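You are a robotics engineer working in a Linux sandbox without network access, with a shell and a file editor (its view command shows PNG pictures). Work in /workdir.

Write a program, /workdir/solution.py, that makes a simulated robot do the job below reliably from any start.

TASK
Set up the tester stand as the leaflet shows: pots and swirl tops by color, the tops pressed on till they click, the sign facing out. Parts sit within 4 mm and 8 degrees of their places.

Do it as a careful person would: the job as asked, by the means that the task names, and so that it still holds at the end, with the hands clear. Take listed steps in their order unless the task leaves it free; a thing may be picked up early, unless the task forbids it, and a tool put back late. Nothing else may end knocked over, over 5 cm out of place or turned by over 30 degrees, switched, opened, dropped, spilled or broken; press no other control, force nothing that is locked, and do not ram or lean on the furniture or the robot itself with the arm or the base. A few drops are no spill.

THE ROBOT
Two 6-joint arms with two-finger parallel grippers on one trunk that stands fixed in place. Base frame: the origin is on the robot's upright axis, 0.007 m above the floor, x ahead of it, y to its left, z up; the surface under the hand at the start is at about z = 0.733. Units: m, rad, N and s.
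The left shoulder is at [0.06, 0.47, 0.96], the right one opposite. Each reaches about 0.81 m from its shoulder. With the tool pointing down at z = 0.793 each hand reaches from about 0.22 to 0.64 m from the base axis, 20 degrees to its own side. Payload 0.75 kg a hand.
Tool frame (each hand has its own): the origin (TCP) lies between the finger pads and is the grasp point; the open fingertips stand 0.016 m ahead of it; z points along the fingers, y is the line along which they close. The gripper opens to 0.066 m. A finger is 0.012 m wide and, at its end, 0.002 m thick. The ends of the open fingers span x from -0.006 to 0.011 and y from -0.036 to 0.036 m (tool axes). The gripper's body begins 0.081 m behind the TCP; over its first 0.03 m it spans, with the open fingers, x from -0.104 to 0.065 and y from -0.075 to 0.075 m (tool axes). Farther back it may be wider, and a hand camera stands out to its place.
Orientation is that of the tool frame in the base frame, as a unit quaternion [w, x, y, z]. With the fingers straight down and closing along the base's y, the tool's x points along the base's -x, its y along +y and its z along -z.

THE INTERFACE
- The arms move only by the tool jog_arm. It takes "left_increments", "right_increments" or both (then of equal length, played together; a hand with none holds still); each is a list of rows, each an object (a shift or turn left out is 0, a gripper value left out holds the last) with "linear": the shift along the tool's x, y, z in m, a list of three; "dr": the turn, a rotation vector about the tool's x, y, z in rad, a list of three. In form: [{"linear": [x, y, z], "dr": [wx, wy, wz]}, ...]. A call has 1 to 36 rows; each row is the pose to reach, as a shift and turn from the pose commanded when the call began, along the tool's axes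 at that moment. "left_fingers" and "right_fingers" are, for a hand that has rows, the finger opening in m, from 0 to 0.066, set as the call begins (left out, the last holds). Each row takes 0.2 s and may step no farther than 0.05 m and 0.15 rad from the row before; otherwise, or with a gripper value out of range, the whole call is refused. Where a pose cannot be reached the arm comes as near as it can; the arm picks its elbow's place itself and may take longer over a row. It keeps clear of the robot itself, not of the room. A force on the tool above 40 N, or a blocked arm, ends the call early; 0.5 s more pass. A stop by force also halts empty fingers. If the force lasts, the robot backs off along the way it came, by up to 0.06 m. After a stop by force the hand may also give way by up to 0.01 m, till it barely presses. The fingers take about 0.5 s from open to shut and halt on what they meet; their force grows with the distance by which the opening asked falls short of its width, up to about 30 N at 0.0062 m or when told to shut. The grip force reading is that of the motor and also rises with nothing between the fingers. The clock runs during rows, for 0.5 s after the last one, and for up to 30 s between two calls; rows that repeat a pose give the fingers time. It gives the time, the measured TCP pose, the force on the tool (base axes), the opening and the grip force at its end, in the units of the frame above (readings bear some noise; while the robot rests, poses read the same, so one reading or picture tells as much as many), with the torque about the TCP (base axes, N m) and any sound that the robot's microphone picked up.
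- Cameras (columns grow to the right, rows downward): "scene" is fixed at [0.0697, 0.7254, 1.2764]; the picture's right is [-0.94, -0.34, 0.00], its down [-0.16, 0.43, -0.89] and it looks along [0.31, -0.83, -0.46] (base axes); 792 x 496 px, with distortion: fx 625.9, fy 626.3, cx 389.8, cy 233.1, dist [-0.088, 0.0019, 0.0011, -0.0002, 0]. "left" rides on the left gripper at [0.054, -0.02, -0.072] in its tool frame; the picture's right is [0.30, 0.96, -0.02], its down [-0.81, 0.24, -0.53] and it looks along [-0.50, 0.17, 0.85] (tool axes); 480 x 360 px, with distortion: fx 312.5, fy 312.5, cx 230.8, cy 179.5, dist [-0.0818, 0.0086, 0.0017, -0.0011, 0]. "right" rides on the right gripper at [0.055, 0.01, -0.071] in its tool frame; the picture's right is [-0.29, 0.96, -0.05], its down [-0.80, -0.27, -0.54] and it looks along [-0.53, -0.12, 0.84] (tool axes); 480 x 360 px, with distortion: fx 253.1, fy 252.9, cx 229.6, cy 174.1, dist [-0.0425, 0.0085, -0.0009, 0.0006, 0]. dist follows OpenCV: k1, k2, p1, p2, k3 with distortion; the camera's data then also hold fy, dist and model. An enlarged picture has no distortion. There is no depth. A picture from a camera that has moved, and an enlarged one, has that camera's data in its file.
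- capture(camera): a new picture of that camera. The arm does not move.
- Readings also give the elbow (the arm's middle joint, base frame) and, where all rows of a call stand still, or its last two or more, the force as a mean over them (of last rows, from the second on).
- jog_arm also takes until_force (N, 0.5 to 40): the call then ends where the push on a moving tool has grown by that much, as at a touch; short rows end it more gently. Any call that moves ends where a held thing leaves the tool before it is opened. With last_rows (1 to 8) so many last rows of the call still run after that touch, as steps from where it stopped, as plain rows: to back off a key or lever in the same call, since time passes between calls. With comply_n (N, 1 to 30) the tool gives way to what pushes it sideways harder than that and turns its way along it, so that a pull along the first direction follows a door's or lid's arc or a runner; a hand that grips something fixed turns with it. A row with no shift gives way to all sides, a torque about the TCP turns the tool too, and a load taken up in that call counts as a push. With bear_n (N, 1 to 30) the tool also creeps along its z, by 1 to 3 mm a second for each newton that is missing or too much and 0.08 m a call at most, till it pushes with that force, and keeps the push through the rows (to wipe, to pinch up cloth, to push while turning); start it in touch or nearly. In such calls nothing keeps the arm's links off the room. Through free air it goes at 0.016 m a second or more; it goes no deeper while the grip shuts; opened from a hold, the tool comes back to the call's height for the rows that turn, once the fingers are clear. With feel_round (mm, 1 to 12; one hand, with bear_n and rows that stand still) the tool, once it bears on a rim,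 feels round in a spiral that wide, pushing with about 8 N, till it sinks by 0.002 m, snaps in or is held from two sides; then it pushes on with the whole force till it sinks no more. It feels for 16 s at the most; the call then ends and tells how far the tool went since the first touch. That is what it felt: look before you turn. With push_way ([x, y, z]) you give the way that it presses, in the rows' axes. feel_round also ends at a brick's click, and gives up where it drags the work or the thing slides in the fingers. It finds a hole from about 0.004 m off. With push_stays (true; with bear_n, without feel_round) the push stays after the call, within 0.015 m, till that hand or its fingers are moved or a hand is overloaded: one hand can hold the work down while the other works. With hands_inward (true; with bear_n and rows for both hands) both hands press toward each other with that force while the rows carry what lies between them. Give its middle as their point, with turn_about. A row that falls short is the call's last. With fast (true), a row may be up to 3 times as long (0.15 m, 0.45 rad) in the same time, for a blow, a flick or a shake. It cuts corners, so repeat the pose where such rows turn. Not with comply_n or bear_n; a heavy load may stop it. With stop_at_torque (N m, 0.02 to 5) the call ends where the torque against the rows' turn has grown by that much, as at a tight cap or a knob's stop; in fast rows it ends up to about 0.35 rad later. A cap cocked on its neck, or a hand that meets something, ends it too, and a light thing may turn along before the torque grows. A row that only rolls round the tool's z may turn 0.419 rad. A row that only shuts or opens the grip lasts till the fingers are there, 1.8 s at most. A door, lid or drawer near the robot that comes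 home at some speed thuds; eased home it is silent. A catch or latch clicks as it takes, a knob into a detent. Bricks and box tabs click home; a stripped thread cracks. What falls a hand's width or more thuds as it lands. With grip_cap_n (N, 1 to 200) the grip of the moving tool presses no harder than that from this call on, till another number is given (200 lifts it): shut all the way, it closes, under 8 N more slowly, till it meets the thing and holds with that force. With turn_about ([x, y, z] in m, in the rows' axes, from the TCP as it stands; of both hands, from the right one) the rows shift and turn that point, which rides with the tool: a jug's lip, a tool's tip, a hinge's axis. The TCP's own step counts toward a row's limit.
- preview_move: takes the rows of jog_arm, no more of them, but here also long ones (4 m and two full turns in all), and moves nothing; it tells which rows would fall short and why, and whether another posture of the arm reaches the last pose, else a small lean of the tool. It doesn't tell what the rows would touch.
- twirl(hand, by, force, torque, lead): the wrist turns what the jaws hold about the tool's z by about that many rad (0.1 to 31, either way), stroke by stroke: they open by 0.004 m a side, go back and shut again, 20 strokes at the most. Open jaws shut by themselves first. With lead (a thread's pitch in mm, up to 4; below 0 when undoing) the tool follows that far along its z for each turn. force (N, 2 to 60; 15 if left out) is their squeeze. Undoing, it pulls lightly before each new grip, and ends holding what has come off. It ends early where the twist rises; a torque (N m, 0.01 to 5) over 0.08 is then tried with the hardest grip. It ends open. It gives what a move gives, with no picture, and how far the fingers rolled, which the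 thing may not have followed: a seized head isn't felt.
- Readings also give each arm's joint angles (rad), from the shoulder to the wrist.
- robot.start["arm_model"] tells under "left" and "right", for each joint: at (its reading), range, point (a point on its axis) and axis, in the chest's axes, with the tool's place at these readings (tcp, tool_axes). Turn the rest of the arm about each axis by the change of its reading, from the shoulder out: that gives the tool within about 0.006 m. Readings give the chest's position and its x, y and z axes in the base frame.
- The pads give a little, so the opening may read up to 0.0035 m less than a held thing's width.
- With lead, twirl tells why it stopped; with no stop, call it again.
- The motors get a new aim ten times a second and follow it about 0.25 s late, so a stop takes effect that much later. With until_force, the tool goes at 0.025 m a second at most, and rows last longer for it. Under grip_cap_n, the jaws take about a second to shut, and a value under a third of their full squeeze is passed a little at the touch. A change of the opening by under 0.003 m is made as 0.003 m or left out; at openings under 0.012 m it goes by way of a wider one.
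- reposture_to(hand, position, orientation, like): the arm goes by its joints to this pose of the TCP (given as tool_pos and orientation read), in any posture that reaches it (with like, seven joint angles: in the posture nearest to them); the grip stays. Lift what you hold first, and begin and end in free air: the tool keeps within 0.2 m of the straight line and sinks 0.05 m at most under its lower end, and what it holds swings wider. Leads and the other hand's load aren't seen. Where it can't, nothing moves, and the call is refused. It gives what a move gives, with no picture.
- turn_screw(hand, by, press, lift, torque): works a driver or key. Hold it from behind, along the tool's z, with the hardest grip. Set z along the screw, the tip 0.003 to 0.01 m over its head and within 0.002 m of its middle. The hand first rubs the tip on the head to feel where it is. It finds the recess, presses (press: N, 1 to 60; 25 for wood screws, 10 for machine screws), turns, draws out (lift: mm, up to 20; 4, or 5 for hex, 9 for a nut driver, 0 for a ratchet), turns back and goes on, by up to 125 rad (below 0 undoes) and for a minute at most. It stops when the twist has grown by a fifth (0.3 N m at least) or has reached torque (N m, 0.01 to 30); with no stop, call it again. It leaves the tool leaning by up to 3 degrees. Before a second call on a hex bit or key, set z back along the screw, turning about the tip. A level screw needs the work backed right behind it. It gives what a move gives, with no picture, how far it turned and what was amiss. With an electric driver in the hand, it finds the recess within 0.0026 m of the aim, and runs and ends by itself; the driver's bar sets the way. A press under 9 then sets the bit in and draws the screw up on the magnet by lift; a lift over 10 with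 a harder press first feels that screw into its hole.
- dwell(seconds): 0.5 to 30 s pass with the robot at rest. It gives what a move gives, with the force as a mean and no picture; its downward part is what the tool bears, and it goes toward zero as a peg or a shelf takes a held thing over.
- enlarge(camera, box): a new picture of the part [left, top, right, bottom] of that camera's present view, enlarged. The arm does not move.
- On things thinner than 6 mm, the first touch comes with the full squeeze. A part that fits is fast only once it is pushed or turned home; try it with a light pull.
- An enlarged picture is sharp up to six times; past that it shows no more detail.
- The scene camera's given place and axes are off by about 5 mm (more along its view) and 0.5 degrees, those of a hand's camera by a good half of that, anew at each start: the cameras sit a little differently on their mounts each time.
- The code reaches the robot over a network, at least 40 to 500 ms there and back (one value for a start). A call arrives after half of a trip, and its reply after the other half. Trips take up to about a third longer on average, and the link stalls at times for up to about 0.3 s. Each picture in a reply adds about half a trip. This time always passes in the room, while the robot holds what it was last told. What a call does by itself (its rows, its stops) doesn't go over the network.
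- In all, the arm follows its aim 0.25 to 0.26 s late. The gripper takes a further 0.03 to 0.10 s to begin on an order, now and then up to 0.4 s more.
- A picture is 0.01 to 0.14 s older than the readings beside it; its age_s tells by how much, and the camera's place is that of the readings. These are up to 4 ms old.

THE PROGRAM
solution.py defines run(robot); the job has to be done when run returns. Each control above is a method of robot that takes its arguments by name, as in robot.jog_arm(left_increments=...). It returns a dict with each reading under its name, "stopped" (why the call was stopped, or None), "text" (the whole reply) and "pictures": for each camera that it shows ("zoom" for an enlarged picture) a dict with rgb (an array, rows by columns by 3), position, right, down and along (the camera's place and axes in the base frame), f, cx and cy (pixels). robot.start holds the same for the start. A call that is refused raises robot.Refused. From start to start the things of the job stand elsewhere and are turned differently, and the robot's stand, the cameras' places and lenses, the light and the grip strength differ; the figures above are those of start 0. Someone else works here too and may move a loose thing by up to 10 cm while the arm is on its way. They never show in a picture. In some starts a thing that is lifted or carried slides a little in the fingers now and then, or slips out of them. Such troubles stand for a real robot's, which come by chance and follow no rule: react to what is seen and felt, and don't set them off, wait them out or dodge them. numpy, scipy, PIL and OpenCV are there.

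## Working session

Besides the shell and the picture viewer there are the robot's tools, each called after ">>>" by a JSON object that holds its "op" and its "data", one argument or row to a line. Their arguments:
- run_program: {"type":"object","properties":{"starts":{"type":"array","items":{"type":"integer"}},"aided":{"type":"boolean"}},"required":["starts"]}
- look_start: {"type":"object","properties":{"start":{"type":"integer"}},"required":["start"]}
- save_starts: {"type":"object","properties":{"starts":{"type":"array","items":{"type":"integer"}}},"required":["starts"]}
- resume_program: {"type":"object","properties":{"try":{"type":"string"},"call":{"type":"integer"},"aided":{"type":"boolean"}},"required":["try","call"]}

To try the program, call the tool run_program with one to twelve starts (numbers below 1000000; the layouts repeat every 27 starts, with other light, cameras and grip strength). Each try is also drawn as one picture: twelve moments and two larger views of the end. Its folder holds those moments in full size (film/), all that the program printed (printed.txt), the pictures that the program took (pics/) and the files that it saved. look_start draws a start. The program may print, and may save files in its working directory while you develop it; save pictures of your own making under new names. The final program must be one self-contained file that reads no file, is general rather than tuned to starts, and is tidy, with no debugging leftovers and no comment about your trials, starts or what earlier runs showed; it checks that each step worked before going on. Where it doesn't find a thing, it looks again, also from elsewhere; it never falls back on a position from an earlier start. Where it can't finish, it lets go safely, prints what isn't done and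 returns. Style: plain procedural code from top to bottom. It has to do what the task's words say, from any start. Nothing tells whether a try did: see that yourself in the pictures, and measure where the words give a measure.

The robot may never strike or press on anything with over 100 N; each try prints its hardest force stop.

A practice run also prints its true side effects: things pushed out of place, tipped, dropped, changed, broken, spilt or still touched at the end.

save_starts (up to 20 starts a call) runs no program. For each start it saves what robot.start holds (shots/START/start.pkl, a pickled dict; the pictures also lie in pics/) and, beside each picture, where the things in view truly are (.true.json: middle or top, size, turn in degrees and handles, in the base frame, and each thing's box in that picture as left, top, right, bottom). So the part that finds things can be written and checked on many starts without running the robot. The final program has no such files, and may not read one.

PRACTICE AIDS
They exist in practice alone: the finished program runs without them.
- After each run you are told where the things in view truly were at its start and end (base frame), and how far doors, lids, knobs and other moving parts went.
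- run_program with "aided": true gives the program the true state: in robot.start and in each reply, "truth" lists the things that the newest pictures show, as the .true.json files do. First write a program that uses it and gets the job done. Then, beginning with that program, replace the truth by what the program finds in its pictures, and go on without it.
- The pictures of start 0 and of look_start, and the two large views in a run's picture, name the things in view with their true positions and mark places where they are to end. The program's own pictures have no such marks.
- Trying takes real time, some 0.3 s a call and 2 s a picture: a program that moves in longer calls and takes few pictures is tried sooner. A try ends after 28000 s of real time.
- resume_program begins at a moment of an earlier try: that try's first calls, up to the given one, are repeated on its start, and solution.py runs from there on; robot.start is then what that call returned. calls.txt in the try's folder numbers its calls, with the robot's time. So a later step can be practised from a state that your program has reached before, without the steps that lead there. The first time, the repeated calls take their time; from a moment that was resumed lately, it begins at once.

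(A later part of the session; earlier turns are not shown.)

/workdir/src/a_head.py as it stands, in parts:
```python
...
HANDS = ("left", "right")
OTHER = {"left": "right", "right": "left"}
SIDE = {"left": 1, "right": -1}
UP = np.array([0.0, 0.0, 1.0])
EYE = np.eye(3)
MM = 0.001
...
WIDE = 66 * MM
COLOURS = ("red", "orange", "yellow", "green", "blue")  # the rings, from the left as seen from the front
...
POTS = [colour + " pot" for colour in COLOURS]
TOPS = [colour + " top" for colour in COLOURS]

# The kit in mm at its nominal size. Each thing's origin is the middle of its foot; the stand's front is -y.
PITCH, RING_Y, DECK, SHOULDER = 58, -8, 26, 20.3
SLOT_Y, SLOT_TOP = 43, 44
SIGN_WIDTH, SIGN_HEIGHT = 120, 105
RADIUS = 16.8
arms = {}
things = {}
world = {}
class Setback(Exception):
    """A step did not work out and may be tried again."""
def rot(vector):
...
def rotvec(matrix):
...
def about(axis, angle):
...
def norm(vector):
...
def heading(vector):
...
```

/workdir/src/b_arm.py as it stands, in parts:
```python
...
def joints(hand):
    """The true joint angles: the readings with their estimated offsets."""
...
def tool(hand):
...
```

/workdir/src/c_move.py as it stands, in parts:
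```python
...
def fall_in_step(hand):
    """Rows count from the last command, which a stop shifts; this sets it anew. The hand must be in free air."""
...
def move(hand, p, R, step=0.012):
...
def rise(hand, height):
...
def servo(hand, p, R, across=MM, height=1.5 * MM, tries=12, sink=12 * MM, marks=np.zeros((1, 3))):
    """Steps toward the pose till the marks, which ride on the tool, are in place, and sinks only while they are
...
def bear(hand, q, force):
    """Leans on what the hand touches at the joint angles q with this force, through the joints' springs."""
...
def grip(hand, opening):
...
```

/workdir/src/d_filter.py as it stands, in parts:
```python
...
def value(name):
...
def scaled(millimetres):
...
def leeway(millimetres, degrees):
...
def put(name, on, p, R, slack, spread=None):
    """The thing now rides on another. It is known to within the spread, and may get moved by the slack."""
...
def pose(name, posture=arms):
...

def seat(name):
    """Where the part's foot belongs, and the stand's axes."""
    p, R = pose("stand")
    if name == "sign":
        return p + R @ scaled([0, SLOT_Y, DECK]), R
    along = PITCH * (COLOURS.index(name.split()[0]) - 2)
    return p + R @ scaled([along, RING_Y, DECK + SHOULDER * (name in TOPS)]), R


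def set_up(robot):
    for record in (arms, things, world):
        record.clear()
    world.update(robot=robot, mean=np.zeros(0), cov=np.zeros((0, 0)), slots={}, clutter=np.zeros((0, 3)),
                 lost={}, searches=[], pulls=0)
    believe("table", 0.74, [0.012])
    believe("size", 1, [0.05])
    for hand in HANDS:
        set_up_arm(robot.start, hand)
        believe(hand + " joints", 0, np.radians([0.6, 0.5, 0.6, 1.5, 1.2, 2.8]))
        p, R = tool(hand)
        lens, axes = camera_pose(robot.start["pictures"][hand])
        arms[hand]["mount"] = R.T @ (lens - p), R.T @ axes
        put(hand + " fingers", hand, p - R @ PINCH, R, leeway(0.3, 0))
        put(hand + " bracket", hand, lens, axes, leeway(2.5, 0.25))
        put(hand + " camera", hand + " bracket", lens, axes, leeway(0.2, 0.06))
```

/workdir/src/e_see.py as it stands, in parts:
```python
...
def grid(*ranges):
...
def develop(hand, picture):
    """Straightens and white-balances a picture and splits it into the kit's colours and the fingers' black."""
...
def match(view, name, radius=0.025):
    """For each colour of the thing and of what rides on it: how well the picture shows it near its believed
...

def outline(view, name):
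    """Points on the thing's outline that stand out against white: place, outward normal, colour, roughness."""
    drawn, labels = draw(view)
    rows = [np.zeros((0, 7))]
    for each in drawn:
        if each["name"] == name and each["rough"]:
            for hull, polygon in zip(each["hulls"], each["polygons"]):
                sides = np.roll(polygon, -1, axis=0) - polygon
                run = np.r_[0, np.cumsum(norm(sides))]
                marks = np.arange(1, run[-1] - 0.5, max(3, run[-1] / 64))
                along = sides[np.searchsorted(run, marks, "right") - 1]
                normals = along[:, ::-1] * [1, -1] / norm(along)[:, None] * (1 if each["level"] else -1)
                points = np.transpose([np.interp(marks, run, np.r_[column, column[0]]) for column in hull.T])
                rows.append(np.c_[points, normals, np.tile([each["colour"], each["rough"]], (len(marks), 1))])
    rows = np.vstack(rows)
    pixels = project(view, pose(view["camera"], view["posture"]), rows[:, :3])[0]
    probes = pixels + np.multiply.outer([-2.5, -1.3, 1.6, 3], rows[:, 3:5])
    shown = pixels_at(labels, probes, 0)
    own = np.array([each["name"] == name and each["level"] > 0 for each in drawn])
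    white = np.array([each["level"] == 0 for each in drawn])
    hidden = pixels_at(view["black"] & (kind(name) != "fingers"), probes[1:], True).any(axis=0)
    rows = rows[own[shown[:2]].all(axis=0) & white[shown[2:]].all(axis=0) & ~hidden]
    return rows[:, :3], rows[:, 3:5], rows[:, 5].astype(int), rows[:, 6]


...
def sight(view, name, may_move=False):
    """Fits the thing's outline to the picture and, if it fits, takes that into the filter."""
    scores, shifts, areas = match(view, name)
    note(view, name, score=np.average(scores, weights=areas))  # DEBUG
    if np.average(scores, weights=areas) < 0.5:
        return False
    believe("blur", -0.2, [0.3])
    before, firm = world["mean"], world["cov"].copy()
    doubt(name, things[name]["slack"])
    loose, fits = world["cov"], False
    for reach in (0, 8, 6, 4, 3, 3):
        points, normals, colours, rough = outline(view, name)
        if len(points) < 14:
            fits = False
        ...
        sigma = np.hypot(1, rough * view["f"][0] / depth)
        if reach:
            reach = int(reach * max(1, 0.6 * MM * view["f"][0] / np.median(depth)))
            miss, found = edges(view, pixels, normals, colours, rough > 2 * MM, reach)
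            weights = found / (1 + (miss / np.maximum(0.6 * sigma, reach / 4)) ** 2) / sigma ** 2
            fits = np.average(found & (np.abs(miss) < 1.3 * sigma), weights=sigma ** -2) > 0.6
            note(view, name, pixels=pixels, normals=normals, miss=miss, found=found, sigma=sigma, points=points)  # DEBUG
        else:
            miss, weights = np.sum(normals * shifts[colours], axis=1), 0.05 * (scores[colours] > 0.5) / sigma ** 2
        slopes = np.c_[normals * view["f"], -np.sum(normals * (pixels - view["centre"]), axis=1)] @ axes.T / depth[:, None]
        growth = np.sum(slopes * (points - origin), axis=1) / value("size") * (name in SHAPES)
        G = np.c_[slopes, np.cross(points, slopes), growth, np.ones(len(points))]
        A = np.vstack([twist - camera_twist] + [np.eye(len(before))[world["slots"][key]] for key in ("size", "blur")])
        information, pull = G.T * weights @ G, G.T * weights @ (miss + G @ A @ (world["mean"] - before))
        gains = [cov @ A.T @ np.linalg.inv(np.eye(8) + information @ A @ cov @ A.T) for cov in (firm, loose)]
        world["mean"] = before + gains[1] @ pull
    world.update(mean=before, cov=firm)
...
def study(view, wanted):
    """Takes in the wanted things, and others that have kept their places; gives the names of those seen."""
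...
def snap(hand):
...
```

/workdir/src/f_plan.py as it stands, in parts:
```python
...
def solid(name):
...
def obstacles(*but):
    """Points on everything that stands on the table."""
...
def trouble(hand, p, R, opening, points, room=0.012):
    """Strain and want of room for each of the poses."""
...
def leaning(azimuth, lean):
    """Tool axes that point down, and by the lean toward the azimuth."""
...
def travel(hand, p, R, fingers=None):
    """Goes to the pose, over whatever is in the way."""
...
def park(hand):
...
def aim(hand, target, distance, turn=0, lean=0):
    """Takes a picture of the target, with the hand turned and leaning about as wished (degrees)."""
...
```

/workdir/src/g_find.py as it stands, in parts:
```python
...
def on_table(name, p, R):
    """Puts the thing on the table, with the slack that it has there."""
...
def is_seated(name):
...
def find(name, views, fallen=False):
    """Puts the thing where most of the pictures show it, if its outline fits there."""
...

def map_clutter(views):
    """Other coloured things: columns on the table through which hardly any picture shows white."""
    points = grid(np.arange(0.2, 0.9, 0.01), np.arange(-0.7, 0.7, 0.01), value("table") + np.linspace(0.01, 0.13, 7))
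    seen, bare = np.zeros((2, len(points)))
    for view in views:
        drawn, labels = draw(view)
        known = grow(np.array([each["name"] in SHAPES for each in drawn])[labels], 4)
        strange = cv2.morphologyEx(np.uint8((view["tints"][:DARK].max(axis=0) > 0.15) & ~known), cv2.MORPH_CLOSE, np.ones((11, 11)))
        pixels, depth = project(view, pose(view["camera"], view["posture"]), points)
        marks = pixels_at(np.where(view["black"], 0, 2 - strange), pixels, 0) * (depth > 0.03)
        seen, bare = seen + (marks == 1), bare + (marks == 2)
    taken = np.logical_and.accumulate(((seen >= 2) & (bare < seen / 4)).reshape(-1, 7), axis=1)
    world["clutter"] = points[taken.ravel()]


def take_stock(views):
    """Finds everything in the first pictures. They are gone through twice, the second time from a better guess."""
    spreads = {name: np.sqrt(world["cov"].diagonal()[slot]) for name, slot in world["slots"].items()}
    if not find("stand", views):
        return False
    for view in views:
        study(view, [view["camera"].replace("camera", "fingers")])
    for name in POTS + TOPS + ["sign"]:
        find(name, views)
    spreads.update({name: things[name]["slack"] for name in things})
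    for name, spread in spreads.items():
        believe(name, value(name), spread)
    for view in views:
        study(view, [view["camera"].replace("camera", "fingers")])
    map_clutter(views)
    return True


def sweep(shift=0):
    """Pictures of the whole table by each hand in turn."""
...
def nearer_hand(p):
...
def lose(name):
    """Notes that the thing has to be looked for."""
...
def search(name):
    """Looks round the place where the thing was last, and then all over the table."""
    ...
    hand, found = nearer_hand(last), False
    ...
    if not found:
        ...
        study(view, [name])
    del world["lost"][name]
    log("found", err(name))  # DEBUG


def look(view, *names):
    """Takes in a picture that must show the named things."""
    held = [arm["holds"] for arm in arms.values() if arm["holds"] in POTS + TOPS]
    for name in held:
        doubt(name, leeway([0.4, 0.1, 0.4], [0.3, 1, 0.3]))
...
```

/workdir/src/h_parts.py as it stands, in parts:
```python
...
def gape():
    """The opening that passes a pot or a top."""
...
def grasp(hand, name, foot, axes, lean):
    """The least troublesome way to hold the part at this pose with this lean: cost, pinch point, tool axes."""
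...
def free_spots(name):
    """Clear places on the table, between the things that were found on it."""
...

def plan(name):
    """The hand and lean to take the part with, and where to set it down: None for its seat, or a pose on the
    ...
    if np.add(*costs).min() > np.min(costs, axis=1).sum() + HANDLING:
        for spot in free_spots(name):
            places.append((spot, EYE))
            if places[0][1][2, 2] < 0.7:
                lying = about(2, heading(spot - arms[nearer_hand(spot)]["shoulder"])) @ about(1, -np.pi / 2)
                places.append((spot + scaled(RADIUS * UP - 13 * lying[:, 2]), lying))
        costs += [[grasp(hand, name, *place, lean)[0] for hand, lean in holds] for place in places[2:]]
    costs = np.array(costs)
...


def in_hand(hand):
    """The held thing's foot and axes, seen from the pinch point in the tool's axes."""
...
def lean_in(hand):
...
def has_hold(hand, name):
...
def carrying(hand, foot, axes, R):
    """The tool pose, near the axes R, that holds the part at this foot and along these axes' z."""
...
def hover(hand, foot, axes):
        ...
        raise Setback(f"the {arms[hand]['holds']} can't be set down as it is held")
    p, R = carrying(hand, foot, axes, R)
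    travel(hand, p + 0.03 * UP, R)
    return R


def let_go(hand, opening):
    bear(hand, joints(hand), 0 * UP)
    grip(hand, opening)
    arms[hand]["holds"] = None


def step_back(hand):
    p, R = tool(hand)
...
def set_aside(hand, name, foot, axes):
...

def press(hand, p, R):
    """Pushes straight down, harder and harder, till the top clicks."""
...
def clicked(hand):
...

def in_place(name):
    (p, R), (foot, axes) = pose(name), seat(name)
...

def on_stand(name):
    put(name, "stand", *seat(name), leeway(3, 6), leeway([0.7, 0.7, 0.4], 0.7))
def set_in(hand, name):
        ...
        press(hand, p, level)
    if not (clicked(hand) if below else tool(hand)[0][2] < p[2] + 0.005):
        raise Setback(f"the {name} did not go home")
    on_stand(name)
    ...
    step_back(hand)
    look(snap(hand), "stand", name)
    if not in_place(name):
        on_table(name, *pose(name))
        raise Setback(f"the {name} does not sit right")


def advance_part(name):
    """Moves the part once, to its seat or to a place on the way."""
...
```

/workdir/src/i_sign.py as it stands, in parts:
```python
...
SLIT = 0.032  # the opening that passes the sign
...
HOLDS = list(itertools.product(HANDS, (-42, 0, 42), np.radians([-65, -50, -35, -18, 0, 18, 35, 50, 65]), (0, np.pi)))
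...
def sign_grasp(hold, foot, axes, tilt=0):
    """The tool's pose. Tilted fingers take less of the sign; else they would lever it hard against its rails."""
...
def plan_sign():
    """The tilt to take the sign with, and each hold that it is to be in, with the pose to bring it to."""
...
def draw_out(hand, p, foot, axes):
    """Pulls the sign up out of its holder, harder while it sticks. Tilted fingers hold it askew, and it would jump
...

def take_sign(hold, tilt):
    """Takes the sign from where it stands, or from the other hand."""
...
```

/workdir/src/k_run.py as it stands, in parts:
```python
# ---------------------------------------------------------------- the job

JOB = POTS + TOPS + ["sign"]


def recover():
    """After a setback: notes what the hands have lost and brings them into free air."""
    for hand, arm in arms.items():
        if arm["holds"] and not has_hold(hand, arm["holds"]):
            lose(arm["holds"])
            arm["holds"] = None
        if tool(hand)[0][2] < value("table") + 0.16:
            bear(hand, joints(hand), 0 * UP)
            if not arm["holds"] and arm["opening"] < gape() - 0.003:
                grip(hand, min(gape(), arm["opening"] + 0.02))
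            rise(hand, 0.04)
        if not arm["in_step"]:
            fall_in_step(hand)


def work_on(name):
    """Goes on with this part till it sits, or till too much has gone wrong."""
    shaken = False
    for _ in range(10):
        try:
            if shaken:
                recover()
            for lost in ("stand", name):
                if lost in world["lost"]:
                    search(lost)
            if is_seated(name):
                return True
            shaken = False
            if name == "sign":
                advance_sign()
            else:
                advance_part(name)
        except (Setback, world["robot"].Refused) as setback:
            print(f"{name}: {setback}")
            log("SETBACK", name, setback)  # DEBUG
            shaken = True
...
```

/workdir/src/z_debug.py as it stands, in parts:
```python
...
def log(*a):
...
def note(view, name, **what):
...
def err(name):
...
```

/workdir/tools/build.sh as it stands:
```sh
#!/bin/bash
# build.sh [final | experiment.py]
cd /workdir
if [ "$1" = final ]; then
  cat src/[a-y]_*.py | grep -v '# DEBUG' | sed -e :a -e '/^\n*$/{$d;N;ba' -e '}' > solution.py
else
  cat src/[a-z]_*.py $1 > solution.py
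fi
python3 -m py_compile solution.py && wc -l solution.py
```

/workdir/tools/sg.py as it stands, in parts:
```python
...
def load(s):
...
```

```bash
cd /workdir && python3 - <<'E'
def sub(f,*pairs):
    s=open('src/'+f).read()
    for a,b in zip(pairs[::2],pairs[1::2]):
        assert s.count(a)==1,(f,a,s.count(a))
        s=s.replace(a,b)
    open('src/'+f,'w').write(s)
def cut(f,a,b,new):
    s=open('src/'+f).read(); i=s.index(a); j=s.index(b) if b else len(s)
    open('src/'+f,'w').write(s[:i]+new+s[j:])
open('tools/ed.py','w').write('''def sub(f,*pairs):
    s=open('/workdir/src/'+f).read()
    for a,b in zip(pairs[::2],pairs[1::2]):
        assert s.count(a)==1,(f,a,s.count(a))
        s=s.replace(a,b)
    open('/workdir/src/'+f,'w').write(s)
def cut(f,a,b,new):
    s=open('/workdir/src/'+f).read(); i=s.index(a); j=s.index(b,i) if b else len(s)
    open('/workdir/src/'+f,'w').write(s[:i]+new+s[j:])
''')
sub('d_filter.py','''def seat(name):
    """Where the part's foot belongs, and the stand's axes."""
    p, R = pose("stand")''','''def seat(name, stand=None):
    """Where the part's foot belongs, and the stand's axes."""
    p, R = stand or pose("stand")''',
"lost={}, searches=[], pulls=0)","lost={}, searches=[], pressed=set(), pulls=0)")
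sub('a_head.py','TOPS = [colour + " top" for colour in COLOURS]\n','TOPS = [colour + " top" for colour in COLOURS]\nPARTS = POTS + TOPS + ["sign"]\n')
sub('e_see.py','''    scores, shifts, areas = match(view, name)
    note(view, name, score=np.average(scores, weights=areas))  # DEBUG
    if np.average(scores, weights=areas) < 0.5:
        return False''','''    scores, shifts, areas = match(view, name)
    note(view, name, score=np.average(scores, weights=areas))  # DEBUG
    if np.sum(scores > 0.55) < np.clip(np.sum(areas > 0.0002), 1, 2):
        return False''',
"outline(view, name)\n        if len(points)","outline(view, name, scores > 0.5)\n        if len(points)",
'''def outline(view, name):
    """Points on the thing's outline that stand out against white: place, outward normal, colour, roughness."""''',
'''def outline(view, name, showing):
    """Points on the outline of the colours that are showing, where it stands out against white:
    place, outward normal, colour, roughness."""''',
'if each["name"] == name and each["rough"]:','if each["name"] == name and each["rough"] and showing[each["colour"]]:',
"0.05 * (scores[colours] > 0.5) / sigma ** 2","0.05 / sigma ** 2")
sub('g_find.py','''    if not find("stand", views):
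        return False
''','''    if not find("stand", views):
        raise Setback("the stand is nowhere to be seen")
''','''    for name in POTS + TOPS + ["sign"]:
        find(name, views)
''','''    world["lost"] = {name: pose("stand")[0] for name in PARTS if not find(name, views)}
''','''    map_clutter(views)
    return True
''','''    world.update(field=cv2.convexHull(np.float32(obstacles()[:, :2])), home=pose("stand"))
    map_clutter(views)
    log("stock", value("table"), value("size"), *[err(n) for n in ("stand", "sign")], list(world["lost"]))  # DEBUG
''','''    del world["lost"][name]
''','''    del world["lost"][name]
    world["clutter"] = world["clutter"][norm(world["clutter"][:, None] - solid(name)).min(axis=1) > 0.025]
''')
s=open('src/g_find.py').read().rstrip('\n')
s+='''


def facing(hand, foot, axes):
    """The turn of the hand, in degrees, that lets its camera see the print of a sign at this pose."""
    askew = np.degrees(heading(about(2, -heading(foot - arms[hand]["shoulder"])) @ axes[:, 1]))
    return (askew - np.clip(askew, -35, 35)) * (abs(askew) < 145)


def in_place(name):
    (p, R), (foot, axes) = pose(name), seat(name)
    return norm(p - foot) < 3.5 * MM and R[2, 2] > np.cos(np.radians(7)) and (name != "sign" or R[:, 1] @ axes[:, 1] > 0.99)


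def views_of_seat(name):
    foot, axes = seat(name)
    hands = sorted(HANDS, key=lambda hand: norm(foot - 0.3 * axes[:, 1] * (name == "sign") - arms[hand]["shoulder"]))
    for hand, turn in itertools.product(hands, (0, 30)):
        if not arms[hand]["holds"]:
            park(OTHER[hand])
            yield aim(hand, foot + 0.03 * UP, 0.26, turn * SIDE[hand] + facing(hand, foot, axes) * is_seated("sign"), 10)


def check_seats(names, views=()):
    """Looks, from several sides if need be, whether the parts sit right; any that doesn't is to be done anew."""
    seen = set()
    for view in itertools.chain(views, views_of_seat(names[-1])):
        seen.update(study(view, ["stand", *names]))
        log("check", "stand" in seen, *[f"{err(n)} {n in seen} {view['notes'][n]['score']:.2f} off{np.round((pose(n)[0] - seat(n)[0]) @ seat(n)[1] * 1000, 1)};" for n in names])  # DEBUG
        names = [name for name in names if not (seen >= {"stand", name} and in_place(name))]
        if not names:
            return
    for name in names if "stand" in seen else ["stand"]:
        if name in seen:
            on_table(name, *pose(name))
        else:
            lose(name)
    raise Setback(f"the {names[0]} is not seen to sit right")


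'''
open('src/g_find.py','w').write(s)
cut('h_parts.py','def in_place','def on_stand','')
sub('h_parts.py','''    if not (clicked(hand) if below else tool(hand)[0][2] < p[2] + 0.005):
        raise''','''    if clicked(hand):
        world["pressed"].add(name)
    elif tool(hand)[0][2] > p[2] + 0.005 or (below and name not in world["pressed"]):
        raise''','''    look(snap(hand), "stand", name)
    if not in_place(name):
        on_table(name, *pose(name))
        raise Setback(f"the {name} does not sit right")
''','''    check_seats([name], [snap(hand)])
''','''    bear(hand, joints(hand), 0 * UP)
    grip(hand, opening)
    arms[hand]["holds"] = None
''','''    arms[hand]["holds"] = None
    bear(hand, joints(hand), 0 * UP)
    grip(hand, opening)
''','''def press(hand''','''def put_down(hand):
    """Sets what the hand holds on a clear place of the table."""
    name = arms[hand]["holds"]
    spots = free_spots(name)
    park(OTHER[hand])
    if name == "sign":
        spot = min(spots[:10], key=lambda spot: abs(norm((spot - arms[hand]["shoulder"])[:2]) - 0.55))
        R = leaning(heading(spot - arms[hand]["shoulder"]), 0.8) @ about(2, np.pi / 2)
        lowest = min((solid(name) - tool(hand)[0]) @ tool(hand)[1] @ R[2])
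        travel(hand, spot + (0.06 - lowest) * UP, R)
        move(hand, spot - lowest * UP, R, 0.005)
        lose(name)
        let_go(hand, WIDE)
        step_back(hand)
    else:
        places = [place for spot in spots for place in ways_to_rest(name, spot)]
        set_aside(hand, name, *min(places, key=lambda place: grasp(hand, name, *place, lean_in(hand))[0]))


def press(hand''','''        for spot in free_spots(name):
            places.append((spot, EYE))
            if places[0][1][2, 2] < 0.7:
                lying = about(2, heading(spot - arms[nearer_hand(spot)]["shoulder"])) @ about(1, -np.pi / 2)
                places.append((spot + scaled(RADIUS * UP - 13 * lying[:, 2]), lying))
''','''        places += [place for spot in free_spots(name) for place in ways_to_rest(name, spot)]
''','''def plan(name):''','''def ways_to_rest(name, spot):
    """The part's poses at the spot: upright, and for one that has fallen over also on its side."""
    lying = about(2, heading(spot - arms[nearer_hand(spot)]["shoulder"])) @ about(1, -np.pi / 2)
    return [(spot, EYE)] + [(spot + scaled(RADIUS * UP - 13 * lying[:, 2]), lying)] * bool(pose(name)[1][2, 2] < 0.7)


def plan(name):''')
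cut('i_sign.py','def take_sign',None,'''def lay_in(hand, foot, axes):
    put("sign", hand, foot, axes, leeway([8, 1, 8], [1, 8, 1]), leeway([5, 0.8, 5], [0.5, 4, 0.5]))


def face_sign(hand, foot, axes, turn=0):
    return aim(hand, foot + 0.04 * UP, 0.28, turn + facing(hand, foot, axes), 10)


def take_sign(hold, tilt):
    """Takes the sign from where it stands, or from the other hand."""
    hand, giver = hold[0], things["sign"]["on"]
    if giver not in HANDS:
        park(OTHER[hand])
        for turn in (-20, 20):
            look(face_sign(hand, *pose("sign"), turn), "sign")
    p, R = sign_grasp(hold, *pose("sign"), tilt)
    travel(hand, p + 0.045 * UP, R, SLIT)
    servo(hand, p + 0.026 * UP, R, 4 * MM, 7 * MM, tries=4)
    servo(hand, p, R, 2 * MM, 1.8 * MM)
    if norm(tool(hand)[0] - p) > 0.006:
        raise Setback("the fingers did not get round the sign")
    grip(hand, 0)
    if not has_hold(hand, "sign") or tool(hand)[0][2] > p[2] + 0.004:
        raise Setback("the fingers have no good hold on the sign")
    (offset, turn), standing = sign_grasp(hold, 0, EYE), pose("sign")
    axes = tool(hand)[1] @ turn.T
    lay_in(hand, tool(hand)[0] - axes @ offset, axes)
    arms[hand].update(holds="sign", hold=hold)
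    if giver in HANDS:
        let_go(giver, SLIT)
        step_back(giver)
    elif draw_out(hand, p, *standing):
        move(hand, p + 0.055 * UP - 0.12 * tilt * standing[1][:, 1], tool(hand)[1])
    else:
        world["pulls"] = (world["pulls"] + 1) % 4
        move(hand, p, R, 0.004)
        on_table("sign", *standing)
        let_go(hand, SLIT)
        raise Setback("the sign sticks")


def measure_hold(hand, view):
    """Finds how the sign lies in the fingers, also if it has swung round in them."""
    (p, R), (foot, axes) = tool(hand), pose("sign")
    for swing in rot(np.outer(np.radians([15, -15, 30, -30, 45, -45, 60, -60, 0]), R[:, 1])):
        if "sign" in study(view, ["sign"]):
            return True
        lay_in(hand, p + swing @ (foot - p), swing @ axes)
    return False


def gauge_sign(hand):
    """Shows the print to the other hand's camera, and notes which of the holds the hand has."""
    other, p = OTHER[hand], np.r_[0.36, 0.1 * SIDE[hand], value("table") + 0.25]
    R = about(2, heading(p - arms[other]["shoulder"]) + 0.35 * SIDE[other] - np.pi / 2) @ about(0, -0.5)
    park(other)
    travel(hand, p, R @ leaning(arms[hand]["hold"][3], 0))
    middle = solid("sign").mean(axis=0)
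    seen = [measure_hold(hand, aim(other, middle, 0.24, turn * SIDE[other], 10)) for turn in (-5, 40)]
    log("pinch on sign", seen, -in_hand(hand)[0] @ in_hand(hand)[1] / scaled(1), np.degrees(lean_in(hand)), err("sign"))  # DEBUG
    if not any(seen):
        raise Setback("the sign is not seen in the fingers")
    park(other)
    p, R = tool(hand)
    grasps = {hold: sign_grasp(hold, *pose("sign")) for hold in HOLDS if hold[0] == hand}
    arms[hand]["hold"] = min(grasps, key=lambda hold: norm(grasps[hold][0] - p) + norm(rotvec(grasps[hold][1].T @ R)))


def holding_sign(hand, foot, axes):
    """The tool pose that holds the sign at this pose."""
    offset, held = in_hand(hand)
    return foot - axes @ held.T @ offset, axes @ held.T


def slot_in(hand):
    depth = scaled(SLOT_TOP - DECK)
    p, R = holding_sign(hand, *seat("sign"))
    travel(hand, p + (depth + 0.018) * UP, R)
    look(face_sign(OTHER[hand], *seat("sign")), "stand")
    look(snap(hand))
    (p, R), (offset, held) = holding_sign(hand, *seat("sign")), in_hand(hand)
    if norm((p - tool(hand)[0])[:2]) > 0.015 or norm(rotvec(R.T @ tool(hand)[1])) > 0.12:
        raise Setback("the sign or the stand has shifted")
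    corners = offset + np.outer([-0.5, 0.5], scaled(SIGN_WIDTH) * held[:, 0])
    servo(hand, p + (depth + 0.004) * UP, R, marks=corners)
    servo(hand, p, R, 2 * MM, tries=7, sink=6 * MM, marks=corners)
    if tool(hand)[0][2] > p[2] + depth / 2:
        raise Setback("the sign did not go into its slot")
    on_stand("sign")
    let_go(hand, SLIT)
    step_back(hand)


def advance_sign():
    """Moves the sign once: out of its holder, into the other hand or into its slot."""
    holder = things["sign"]["on"]
    if holder in HANDS:
        gauge_sign(holder)
    tilt, [(hold, meeting), *later] = plan_sign()
    if holder not in HANDS:
        take_sign(hold, tilt)
    elif meeting:
        travel(holder, *holding_sign(holder, *meeting))
        take_sign(later[0][0], 0)
    else:
        slot_in(holder)


''')
open('src/j_stand.py','w').write('''# ---------------------------------------------------------------- the stand

FAR = 0.725  # from a shoulder: up to here a ring can be served
ASTRIDE = 0.028  # the opening that passes the slot's walls


def remoteness(name, stand=None):
    return min(norm((seat(name, stand)[0] - arm["shoulder"])[:2]) for arm in arms.values())


def plan_drag():
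    """The hand, the place on the slot's walls, the tool's axes and the pull that bring the rings nearest,
    while the stand keeps clear of other things and close to where it was."""
    (foot, axes), (home, home_axes) = pose("stand"), world["home"]
    others, options = obstacles("stand", *filter(is_seated, PARTS)), []
    R = axes @ leaning(*grid([0, np.pi], np.radians([-50, -35, -18, 0, 18, 35, 50])).T)
    for hand, along in itertools.product(HANDS, (-50, -25, 0, 25, 50)):
        place = scaled([along, SLOT_Y, SLOT_TOP - 8])
        costs, lever = trouble(hand, foot + axes @ place, R, ASTRIDE, obstacles(), 0.005), axes @ place * [1, 1, 0]
        for way, length in grid(np.arange(16) * np.pi / 8, [0.015, 0.03, 0.04, 0.05]):
            pull = length * about(2, way)[:, 0]
            turn = rot(np.cross(lever, pull) / (lever @ lever + scaled(100) ** 2))  # it trails behind the fingers
            there = foot + lever + pull - turn @ lever, turn @ axes
            room = (np.abs((others - there[0]) @ there[1])[:, :2] - scaled([150, 55])).max(axis=1).min(initial=1)
            near = norm(there[0] - home) < 0.04 and there[1][:, 0] @ home_axes[:, 0] > np.cos(np.radians(20))
            if near and room > 0.015 and costs.min() < 10 and not arms[hand]["holds"]:
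                worst = max(FAR - 0.02, *(remoteness(name, there) for name in POTS))
                options.append((worst + 0.1 * length + 0.002 * costs.min(), hand, place, R[costs.argmin()], pull))
    if not options:
        raise Setback("the stand is out of reach and can't be drawn nearer")
    log("plan drag", min(options, key=lambda option: option[0]))  # DEBUG
    return min(options, key=lambda option: option[0])[1:]


def drag_stand():
    if norm(pose("stand")[0] - world["home"][0]) > 0.05:
        world["home"] = pose("stand")
    hand, place, R, pull = plan_drag()
    planned = pose("stand")[0] + pose("stand")[1] @ place
    park(OTHER[hand])
    travel(hand, planned + 0.04 * UP, R, ASTRIDE)
    look(snap(hand), "stand")
    p = pose("stand")[0] + pose("stand")[1] @ place
    if norm(p - planned) > 0.008:
        raise Setback("the stand has been moved")
    servo(hand, p + 0.018 * UP, R, 2 * MM, 5 * MM, tries=5)
    servo(hand, p, R, 2 * MM)
    grip(hand, 0)
    if arms[hand]["opening"] < 0.006:
        raise Setback("the fingers missed the stand")
    for share in np.linspace(0, 1, int(norm(pull) / 0.008) + 2)[1:]:
        servo(hand, p + share * pull, R, 3 * MM, 3 * MM, tries=3)
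    lose("stand")
    let_go(hand, ASTRIDE)
    step_back(hand)


''')
open('src/k_run.py','w').write('''# ---------------------------------------------------------------- the job

def recover():
    """Notes what the hands have lost and brings them into free air."""
    for hand, arm in arms.items():
        if arm["holds"] and not has_hold(hand, arm["holds"]):
            lose(arm["holds"])
            arm["holds"] = None
        if tool(hand)[0][2] < value("table") + (0.17 if arm["holds"] else 0.235):
            bear(hand, joints(hand), 0 * UP)
            if not arm["holds"] and arm["opening"] < gape() - 0.003:
                grip(hand, min(gape(), arm["opening"] + 0.02))
            rise(hand, 0.04)
        if not arm["in_step"]:
            fall_in_step(hand)


def next_part(setbacks):
    """The part to work on, in the leaflet's order: pots, tops, sign. Far rings come first, so that the hand need
    not reach over full ones, but parts that give trouble wait."""
    for step in (POTS, TOPS, ["sign"]):
        left = [name for name in step if not is_seated(name)]
        if left:
            held = [arm["holds"] for arm in arms.values()]
            return min(left, key=lambda name: (setbacks.count(name) // 4, name not in held,
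                                               remoteness(name) > FAR, -remoteness(name)))
    return None


def work_on(name, failures):
    """Does the next thing that brings the part toward its seat."""
    for hand, arm in arms.items():
        if arm["holds"] in POTS + TOPS and (arm["holds"] != name or failures % 4 == 3):
            put_down(hand)
            if name in TOPS:
                check_seats([name.replace("top", "pot")])
    if name in world["lost"]:
        search(name)
    elif name == "sign":
        advance_sign()
    elif remoteness(name) > FAR + 0.005 * (failures + world["drags"]):
        world["drags"] += 1
        drag_stand()
    else:
        advance_part(name)


def do_the_job(troubles):
    setbacks, shaken, name = [], True, None
    for _ in range(100):
        try:
            if shaken:
                recover()
            shaken = False
            if "stand" not in things:
                pictures = world["robot"].start["pictures"]
                take_stock(world.pop("first views", []) + sweep(0.02 * (len(setbacks) % 3)))
            if "stand" in world["lost"]:
                search("stand")
            name = next_part(setbacks)
            if name is None:
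                check_seats(TOPS + ["sign"])
                return True
            work_on(name, setbacks.count(name))
        except troubles as setback:
            print("Setback:", setback)
            log("SETBACK", name, setback)  # DEBUG
            setbacks.append(name)
            shaken = True
            if setbacks.count(name) >= 10:
                break
    return False


def clear_hands(troubles):
    """Sets down what is still held and takes both hands away from the work."""
    for attempt in range(4):
        try:
            if attempt:
                recover()
            for hand in HANDS:
                if arms[hand]["holds"]:
                    put_down(hand)
                park(hand)
            return
        except troubles as setback:
            print("Setback:", setback)


def run(robot):
    set_up(robot)
    world["first views"] = [develop(hand, robot.start["pictures"][hand]) for hand in HANDS]
    troubles = Setback, robot.Refused
    done = do_the_job(troubles)
    clear_hands(troubles)
    missing = [name for name in PARTS if not is_seated(name)] or ["the last check"]
    print("The tester stand is set up." if done else "Not done: " + ", ".join(missing))


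'''.replace('''                pictures = world["robot"].start["pictures"]\n''',''))
sub('d_filter.py',"pulls=0)","pulls=0, drags=0)")
sub('g_find.py','''    held = [arm["holds"] for arm in arms.values() if arm["holds"] in POTS + TOPS]
''','''    held = [arm["holds"] for arm in arms.values() if arm["holds"] in POTS + TOPS]
''')
E
tools/build.sh; python3 tools/sg.py; python3 - <<'E'
exec(open('/workdir/tools/sg.py').read().split("if __name__")[0])
st,sg=load(8); world['home']=pose('stand'); t=time.time(); plan_drag(); print(time.time()-t)
E
```

```text
1615 solution.py
0 -96.0 plan sign 22 [('right', 0, 18, 3)] take 17.9 rest 1.3
1 -111.0 plan sign 6 [('right', 42, 35, 3)] take 4.8 rest 1.0
2 -161.0 plan sign 24 [('right', 42, 18, 3)] take 26.0 rest 1.1
3 17.0 plan sign 16 [('right', 42, 18, 0), ('left', -42, -50, 3)] take 12.9 rest 11.1
4 -84.0 plan sign 20 [('right', 42, 0, 0), ('left', -42, -50, 3)] take 18.6 rest 11.4
5 5.0 plan sign 18 [('right', 0, -18, 0)] take 13.2 rest 0.7
6 156.0 plan sign 14 [('right', 0, 18, 3)] take 7.8 rest 0.5
7 7.0 plan sign 32 [('right', 0, -18, 0)] take 39.2 rest 1.5
8 -2.0 plan sign 0 [('right', 42, 50, 0), ('left', -42, -35, 0)] take 1.9 rest 8.4
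9 33.0 plan sign 0 [('right', 42, 35, 3), ('left', -42, -35, 3)] take 2.0 rest 8.2
10 -16.0 plan sign 2 [('right', 0, -18, 3)] take 0.4 rest 0.8
11 136.0 plan sign 0 [('right', 42, 65, 3), ('left', 0, 0, 3)] take 3.4 rest 11.2
12 35.0 plan sign 36 [('right', 0, -18, 3)] take 49.3 rest 2.6
13 174.0 plan sign 4 [('right', 0, 0, 3)] take 0.7 rest 0.1
0.15956544876098633
plan drag (np.float64(0.7219842058189756), 'left', array([0.   , 0.043, 0.036]), array([[-0.95 ,  0.035,  0.309],
       [ 0.033,  0.999, -0.011],
       [-0.309,  0.   , -0.951]]), array([-0.037,  0.015,  0.   ]))
0.06850314140319824
```

```bash
cd /workdir && python3 - <<'E'
exec(open('tools/ed.py').read())
sub('h_parts.py','''    p, R = carrying(hand, foot, axes, R)
    travel(hand, p + 0.03 * UP, R)
''','''    p, R = carrying(hand, foot, axes, R)
    park(OTHER[hand])
    travel(hand, p + 0.03 * UP, R)
''')
E
tools/build.sh
cat > tools/rep.sh <<'E'
#!/bin/bash
# rep.sh RUN : notable lines of each start
for d in /workdir/runs/$1_start*; do echo "== ${d##*/}"; grep -h -E "SETB|FAIL|pinch|plan sign|plan drag|found|check.*False|look.*False|stock" $d/out.txt | cut -c1-${2:-170} | head -${3:-30}; done
E
chmod +x tools/rep.sh
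```

```text
1616 solution.py
```

>>> {"op": "run_program", "data": {
  "starts": [8,1,2,3,5,6],
  "aided": true
}}

```text
start 8: the program ran to its end; ended at 985 s after 570 calls; force stops 0; side effects: none; picture: runs/019_start8/film.png
truly, at the start (base frame, m): tester stand middle [0.542, 0.015, 0.766], turned -2.0 degrees; red tester pot middle [0.333, 0.352, 0.757], turned -80.0 degrees; orange tester pot middle [0.503, 0.328, 0.757], turned -149.0 degrees; yellow tester pot middle [0.609, 0.33, 0.757], turned 153.0 degrees; green tester pot middle [0.343, -0.073, 0.757], turned -147.0 degrees; blue tester pot middle [0.478, -0.225, 0.757], turned 123.0 degrees; tester sign middle [0.665, -0.245, 0.803], turned -97.0 degrees; red swirl top middle [0.592, -0.192, 0.762], turned 88.0 degrees; orange swirl top middle [0.521, 0.174, 0.762], turned 17.0 degrees; yellow swirl top middle [0.425, -0.115, 0.762], turned -167.0 degrees; green swirl top middle [0.425, -0.182, 0.762], turned 11.0 degrees; blue swirl top middle [0.593, 0.111, 0.762], turned -50.0 degrees; glue stick pack middle [0.516, -0.388, 0.792], turned -89.0 degrees; shelf divider middle [0.42, -0.435, 0.774], turned -97.0 degrees; shelf divider middle [0.431, -0.477, 0.774], turned -98.0 degrees; shelf divider middle [0.41, -0.515, 0.774], turned -97.0 degrees
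truly, at the end (base frame, m): tester stand middle [0.496, -0.001, 0.766], turned 0.0 degrees; red tester pot middle [0.38, -0.009, 0.783], turned -169.0 degrees; orange tester pot middle [0.626, 0.361, 0.757], turned 166.0 degrees; green tester pot middle [0.553, -0.009, 0.783], turned -69.0 degrees; tester sign middle [0.665, -0.245, 0.803], turned -97.0 degrees; red swirl top middle [0.592, -0.192, 0.762], turned 88.0 degrees; orange swirl top middle [0.626, 0.361, 0.784], turned 13.0 degrees; yellow swirl top middle [0.496, -0.009, 0.808], turned 178.0 degrees; green swirl top middle [0.553, -0.009, 0.808], turned -95.0 degrees; blue swirl top middle [0.324, 0.327, 0.762], turned 11.0 degrees; shelf divider middle [0.42, -0.435, 0.774], turned -97.0 degrees; shelf divider middle [0.41, -0.515, 0.774], turned -97.0 degrees; shelf divider middle [0.431, -0.477, 0.774], turned -98.0 degrees; glue stick pack middle [0.516, -0.388, 0.792], turned -89.0 degrees; tape pack middle [0.515, -0.531, 0.783], turned -102.0 degrees; front fence middle [0.35, -0.724, 0.767], turned -97.0 degrees
Setback: the yellow pot is not where it was
Setback: the stand is not where it was
Setback: the stand is not where it was
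Setback: the stand is not where it was
Setback: the stand is not where it was
Setback: the orange top did not go home
Setback: the orange top did not go home
Setback: the orange top did not go home
Setback: the orange pot is not seen to sit right
Setback: the orange pot is not where it was
Setback: the orange pot is not where it was
Setback: the orange pot is not where it was
Setback: the orange pot is not where it was
Setback: the orange pot has been moved
Setback: the orange pot is not where it was
Setback: the orange pot has been moved
Setback: the orange pot is not where it was
Setback: the orange pot is not where it was
Setback: the orange pot is not where it was
Not done: orange pot, red top, orange top, blue top, sign

start 1: the program ran to its end; ended at 1028 s after 709 calls; force stops 0; side effects: none; picture: runs/019_start1/film.png
truly, at the start (base frame, m): tester stand middle [0.489, 0.054, 0.763], turned -111.0 degrees; red tester pot middle [0.683, -0.146, 0.753], turned 126.0 degrees; orange tester pot middle [0.396, -0.265, 0.753], turned 113.0 degrees; yellow tester pot middle [0.322, 0.135, 0.753], turned -130.0 degrees; green tester pot middle [0.552, 0.287, 0.753], turned -134.0 degrees; blue tester pot middle [0.427, -0.139, 0.753], turned -77.0 degrees; tester sign middle [0.673, -0.24, 0.799], turned -92.0 degrees; red swirl top middle [0.484, 0.306, 0.759], turned -159.0 degrees; orange swirl top middle [0.625, 0.231, 0.759], turned 147.0 degrees; yellow swirl top middle [0.515, -0.233, 0.759], turned -37.0 degrees; green swirl top middle [0.453, 0.349, 0.759], turned 169.0 degrees; blue swirl top middle [0.617, -0.095, 0.759], turned -102.0 degrees; shelf divider middle [0.445, -0.438, 0.769], turned -92.0 degrees;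 glue stick pack middle [0.563, -0.393, 0.786], turned -132.0 degrees; shelf divider middle [0.444, -0.476, 0.769], turned -92.0 degrees; shelf divider middle [0.443, -0.514, 0.769], turned -92.0 degrees
truly, at the end (base frame, m): tester stand middle [0.489, 0.054, 0.763], turned -111.0 degrees; red tester pot middle [0.523, 0.163, 0.779], turned 16.0 degrees; orange tester pot middle [0.502, 0.111, 0.779], turned 143.0 degrees; yellow tester pot middle [0.482, 0.057, 0.779], turned -145.0 degrees; green tester pot middle [0.461, 0.004, 0.779], turned 177.0 degrees; blue tester pot middle [0.436, -0.053, 0.786], turned -58.0 degrees; tester sign middle [0.676, -0.24, 0.799], turned -92.0 degrees; red swirl top middle [0.523, 0.163, 0.804], turned 151.0 degrees; orange swirl top middle [0.502, 0.111, 0.804], turned 132.0 degrees; yellow swirl top middle [0.569, -0.067, 0.753], turned -2.0 degrees; green swirl top middle [0.461, 0.004, 0.804], turned 155.0 degrees; blue swirl top middle [0.424, -0.213, 0.753], turned 169.0 degrees; shelf divider middle [0.445, -0.438, 0.769], turned -92.0 degrees; shelf divider middle [0.444, -0.476, 0.769], turned -92.0 degrees; shelf divider middle [0.443, -0.514, 0.769], turned -92.0 degrees; tape pack middle [0.547, -0.494, 0.78], turned -120.0 degrees
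Setback: the red pot is not where it was
Setback: the yellow top did not go home
Setback: the yellow top did not go home
Setback: the yellow top or the stand has shifted
Setback: the yellow top is not where it was
Setback: the blue top did not go home
Setback: the blue top or the stand has shifted
Setback: the blue top did not go home
Setback: the blue top is not where it was
Setback: the yellow top is not where it was
Setback: the fingers did not get round the yellow top
Setback: the fingers did not get round the yellow top
Setback: the yellow top has been moved
Setback: the blue top is not where it was
Setback: the blue top is not where it was
Setback: the fingers missed the blue top
Setback: the blue top is not where it was
Setback: the yellow top is not where it was
Setback: there is no way to bring the yellow top to its place
Not done: yellow top, blue top, sign

start 2: the program ran to its end; ended at 752 s after 499 calls; force stops 0; side effects: none; picture: runs/019_start2/film.png
truly, at the start (base frame, m): tester stand middle [0.486, 0.054, 0.77], turned -161.0 degrees; red tester pot middle [0.565, 0.224, 0.761], turned 18.0 degrees; orange tester pot middle [0.644, -0.112, 0.761], turned -151.0 degrees; yellow tester pot middle [0.447, 0.168, 0.761], turned -171.0 degrees; green tester pot middle [0.575, -0.206, 0.761], turned 105.0 degrees; blue tester pot middle [0.352, -0.128, 0.761], turned 74.0 degrees; tester sign middle [0.69, -0.189, 0.807], turned -80.0 degrees; red swirl top middle [0.306, 0.256, 0.766], turned 135.0 degrees; orange swirl top middle [0.415, -0.27, 0.766], turned -89.0 degrees; yellow swirl top middle [0.341, 0.176, 0.766], turned 43.0 degrees; green swirl top middle [0.469, -0.084, 0.766], turned -139.0 degrees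; blue swirl top middle [0.384, 0.281, 0.766], turned 28.0 degrees; shelf divider middle [0.51, -0.428, 0.778], turned -80.0 degrees; glue stick pack middle [0.587, -0.387, 0.792], turned -55.0 degrees
truly, at the end (base frame, m): tester stand middle [0.486, 0.054, 0.77], turned -161.0 degrees; red tester pot middle [0.595, 0.1, 0.787], turned 33.0 degrees; orange tester pot middle [0.539, 0.081, 0.787], turned -109.0 degrees; yellow tester pot middle [0.483, 0.061, 0.787], turned -157.0 degrees; green tester pot middle [0.428, 0.043, 0.787], turned 135.0 degrees; blue tester pot middle [0.372, 0.023, 0.787], turned 88.0 degrees; tester sign middle [0.69, -0.189, 0.807], turned -80.0 degrees; red swirl top middle [0.317, 0.271, 0.766], turned 144.0 degrees; orange swirl top middle [0.539, 0.081, 0.813], turned -74.0 degrees; yellow swirl top middle [0.483, 0.061, 0.813], turned 59.0 degrees; green swirl top middle [0.428, 0.043, 0.813], turned -123.0 degrees; blue swirl top middle [0.372, 0.023, 0.813], turned 44.0 degrees; shelf divider middle [0.51, -0.428, 0.778], turned -80.0 degrees; shelf divider middle [0.525, -0.51, 0.778], turned -80.0 degrees; shelf divider middle [0.55, -0.462, 0.778], turned -79.0 degrees; glue stick pack middle [0.587, -0.387, 0.792], turned -55.0 degrees
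Setback: the stand is not where it was
Setback: the stand is not where it was
Setback: the stand is not where it was
Setback: the stand is not where it was
Setback: the stand is not where it was
Setback: the stand is not where it was
Setback: the stand is not where it was
Setback: the stand is not where it was
Setback: the stand is not where it was
Setback: the stand is not where it was
Not done: red top, sign

start 3: the program ran to its end; ended at 647 s after 385 calls; force stops 0; side effects: none; picture: runs/019_start3/film.png
truly, at the start (base frame, m): tester stand middle [0.491, -0.059, 0.758], turned 17.0 degrees; red tester pot middle [0.386, -0.334, 0.748], turned -13.0 degrees; orange tester pot middle [0.504, 0.1, 0.748], turned 171.0 degrees; yellow tester pot middle [0.357, -0.219, 0.748], turned -86.0 degrees; green tester pot middle [0.583, -0.302, 0.748], turned -104.0 degrees; blue tester pot middle [0.56, 0.27, 0.748], turned -27.0 degrees; tester sign middle [0.706, -0.296, 0.797], turned -92.0 degrees; red swirl top middle [0.587, 0.159, 0.753], turned 90.0 degrees; orange swirl top middle [0.552, -0.201, 0.753], turned 93.0 degrees; yellow swirl top middle [0.338, 0.133, 0.753], turned -95.0 degrees; green swirl top middle [0.419, 0.211, 0.753], turned 2.0 degrees; blue swirl top middle [0.647, -0.241, 0.753], turned 152.0 degrees; shelf divider middle [0.503, -0.499, 0.764], turned -88.0 degrees; glue stick pack middle [0.609, -0.484, 0.778], turned -85.0 degrees; shelf divider middle [0.507, -0.552, 0.764], turned -88.0 degrees; crayon box middle [0.67, -0.43, 0.782], turned -139.0 degrees
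truly, at the end (base frame, m): tester stand middle [0.491, -0.059, 0.758], turned 17.0 degrees; red tester pot middle [0.375, -0.103, 0.775], turned 2.0 degrees; orange tester pot middle [0.434, -0.085, 0.775], turned -172.0 degrees; yellow tester pot middle [0.493, -0.068, 0.775], turned -55.0 degrees; green tester pot middle [0.552, -0.049, 0.775], turned -76.0 degrees; blue tester pot middle [0.611, -0.032, 0.775], turned -70.0 degrees; tester sign middle [0.478, -0.015, 0.818], turned 17.0 degrees; red swirl top middle [0.375, -0.103, 0.803], turned 72.0 degrees; orange swirl top middle [0.434, -0.085, 0.803], turned 108.0 degrees; yellow swirl top middle [0.493, -0.068, 0.803], turned -109.0 degrees; green swirl top middle [0.552, -0.049, 0.803], turned -29.0 degrees; blue swirl top middle [0.611, -0.032, 0.803], turned 153.0 degrees; shelf divider middle [0.503, -0.499, 0.764], turned -88.0 degrees; shelf divider middle [0.507, -0.552, 0.764], turned -88.0 degrees; shelf divider middle [0.508, -0.594, 0.764], turned -88.0 degrees; glue stick pack middle [0.609, -0.484, 0.778], turned -85.0 degrees
The tester stand is set up.

start 5: the program ran to its end; ended at 478 s after 314 calls; force stops 0; side effects: none; picture: runs/019_start5/film.png
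truly, at the start (base frame, m): tester stand middle [0.425, -0.028, 0.752], turned 5.0 degrees; red tester pot middle [0.501, -0.225, 0.743], turned -159.0 degrees; orange tester pot middle [0.421, 0.13, 0.743], turned -48.0 degrees; yellow tester pot middle [0.481, 0.164, 0.743], turned -120.0 degrees; green tester pot middle [0.599, 0.114, 0.743], turned -88.0 degrees; blue tester pot middle [0.334, 0.164, 0.743], turned 67.0 degrees; tester sign middle [0.685, -0.34, 0.787], turned -90.0 degrees; red swirl top middle [0.649, -0.235, 0.748], turned 152.0 degrees; orange swirl top middle [0.409, -0.15, 0.748], turned -126.0 degrees; yellow swirl top middle [0.427, -0.339, 0.748], turned 62.0 degrees; green swirl top middle [0.485, -0.339, 0.748], turned -59.0 degrees; blue swirl top middle [0.446, 0.271, 0.748], turned -58.0 degrees; glue stick pack middle [0.536, -0.47, 0.774], turned -77.0 degrees; shelf divider middle [0.466, -0.544, 0.76], turned -90.0 degrees
truly, at the end (base frame, m): tester stand middle [0.425, -0.028, 0.752], turned 5.0 degrees; red tester pot middle [0.315, -0.047, 0.768], turned -144.0 degrees; orange tester pot middle [0.37, -0.04, 0.768], turned -48.0 degrees; yellow tester pot middle [0.425, -0.036, 0.768], turned -115.0 degrees; green tester pot middle [0.481, -0.03, 0.768], turned -106.0 degrees; blue tester pot middle [0.563, 0.119, 0.743], turned 53.0 degrees; tester sign middle [0.685, -0.34, 0.787], turned -90.0 degrees; red swirl top middle [0.315, -0.047, 0.793], turned -148.0 degrees; orange swirl top middle [0.37, -0.04, 0.793], turned -126.0 degrees; yellow swirl top middle [0.425, -0.036, 0.793], turned 121.0 degrees; green swirl top middle [0.481, -0.03, 0.793], turned -29.0 degrees; blue swirl top middle [0.563, 0.12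, 0.769], turned 66.0 degrees; shelf divider middle [0.466, -0.544, 0.76], turned -90.0 degrees; shelf divider middle [0.466, -0.584, 0.76], turned -90.0 degrees; glue stick pack middle [0.536, -0.47, 0.774], turned -77.0 degrees; shelf divider middle [0.466, -0.624, 0.76], turned -90.0 degrees
Setback: the blue top did not go home
Setback: the stand is not where it was
Setback: the stand is not where it was
Setback: the blue top is not where it was
Setback: there is no way to bring the blue top to its place
Setback: there is no way to bring the blue top to its place
Setback: there is no way to bring the blue top to its place
Setback: there is no way to bring the blue top to its place
Setback: there is no way to bring the blue top to its place
Setback: there is no way to bring the blue top to its place
Not done: blue top, sign

start 6: the program ran to its end; ended at 705 s after 416 calls; force stops 0; side effects: none; picture: runs/019_start6/film.png
truly, at the start (base frame, m): tester stand middle [0.429, -0.045, 0.768], turned 156.0 degrees; red tester pot middle [0.429, -0.284, 0.757], turned 11.0 degrees; orange tester pot middle [0.376, -0.348, 0.757], turned 116.0 degrees; yellow tester pot middle [0.369, 0.166, 0.757], turned 129.0 degrees; green tester pot middle [0.279, 0.164, 0.757], turned -112.0 degrees; blue tester pot middle [0.339, -0.261, 0.757], turned 87.0 degrees; tester sign middle [0.685, -0.317, 0.807], turned -86.0 degrees; red swirl top middle [0.395, 0.265, 0.763], turned 8.0 degrees; orange swirl top middle [0.619, -0.267, 0.763], turned 87.0 degrees; yellow swirl top middle [0.483, 0.331, 0.763], turned 137.0 degrees; green swirl top middle [0.489, -0.232, 0.763], turned -163.0 degrees; blue swirl top middle [0.53, 0.183, 0.763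], turned 90.0 degrees
truly, at the end (base frame, m): tester stand middle [0.429, -0.045, 0.768], turned 156.0 degrees; red tester pot middle [0.547, -0.088, 0.786], turned 57.0 degrees; orange tester pot middle [0.489, -0.063, 0.786], turned 175.0 degrees; yellow tester pot middle [0.433, -0.036, 0.786], turned 67.0 degrees; green tester pot middle [0.375, -0.012, 0.786], turned -142.0 degrees; blue tester pot middle [0.318, 0.014, 0.786], turned 87.0 degrees; tester sign middle [0.41, -0.087, 0.829], turned 156.0 degrees; red swirl top middle [0.547, -0.088, 0.813], turned -8.0 degrees; orange swirl top middle [0.489, -0.063, 0.813], turned 102.0 degrees; yellow swirl top middle [0.433, -0.036, 0.813], turned 136.0 degrees; green swirl top middle [0.375, -0.012, 0.813], turned -164.0 degrees; blue swirl top middle [0.318, 0.014, 0.813], turned 60.0 degrees; shelf divider middle [0.478, -0.539, 0.771], turned -86.0 degrees; shelf divider middle [0.481, -0.576, 0.771], turned -86.0 degrees; shelf divider middle [0.483, -0.613, 0.771], turned -86.0 degrees; glue stick pack middle [0.588, -0.494, 0.786], turned -112.0 degrees
Setback: the stand is not where it was
Setback: the stand is not where it was
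Setback: the stand is not where it was
Setback: the fingers have no good hold on the sign
The tester stand is set up.
```

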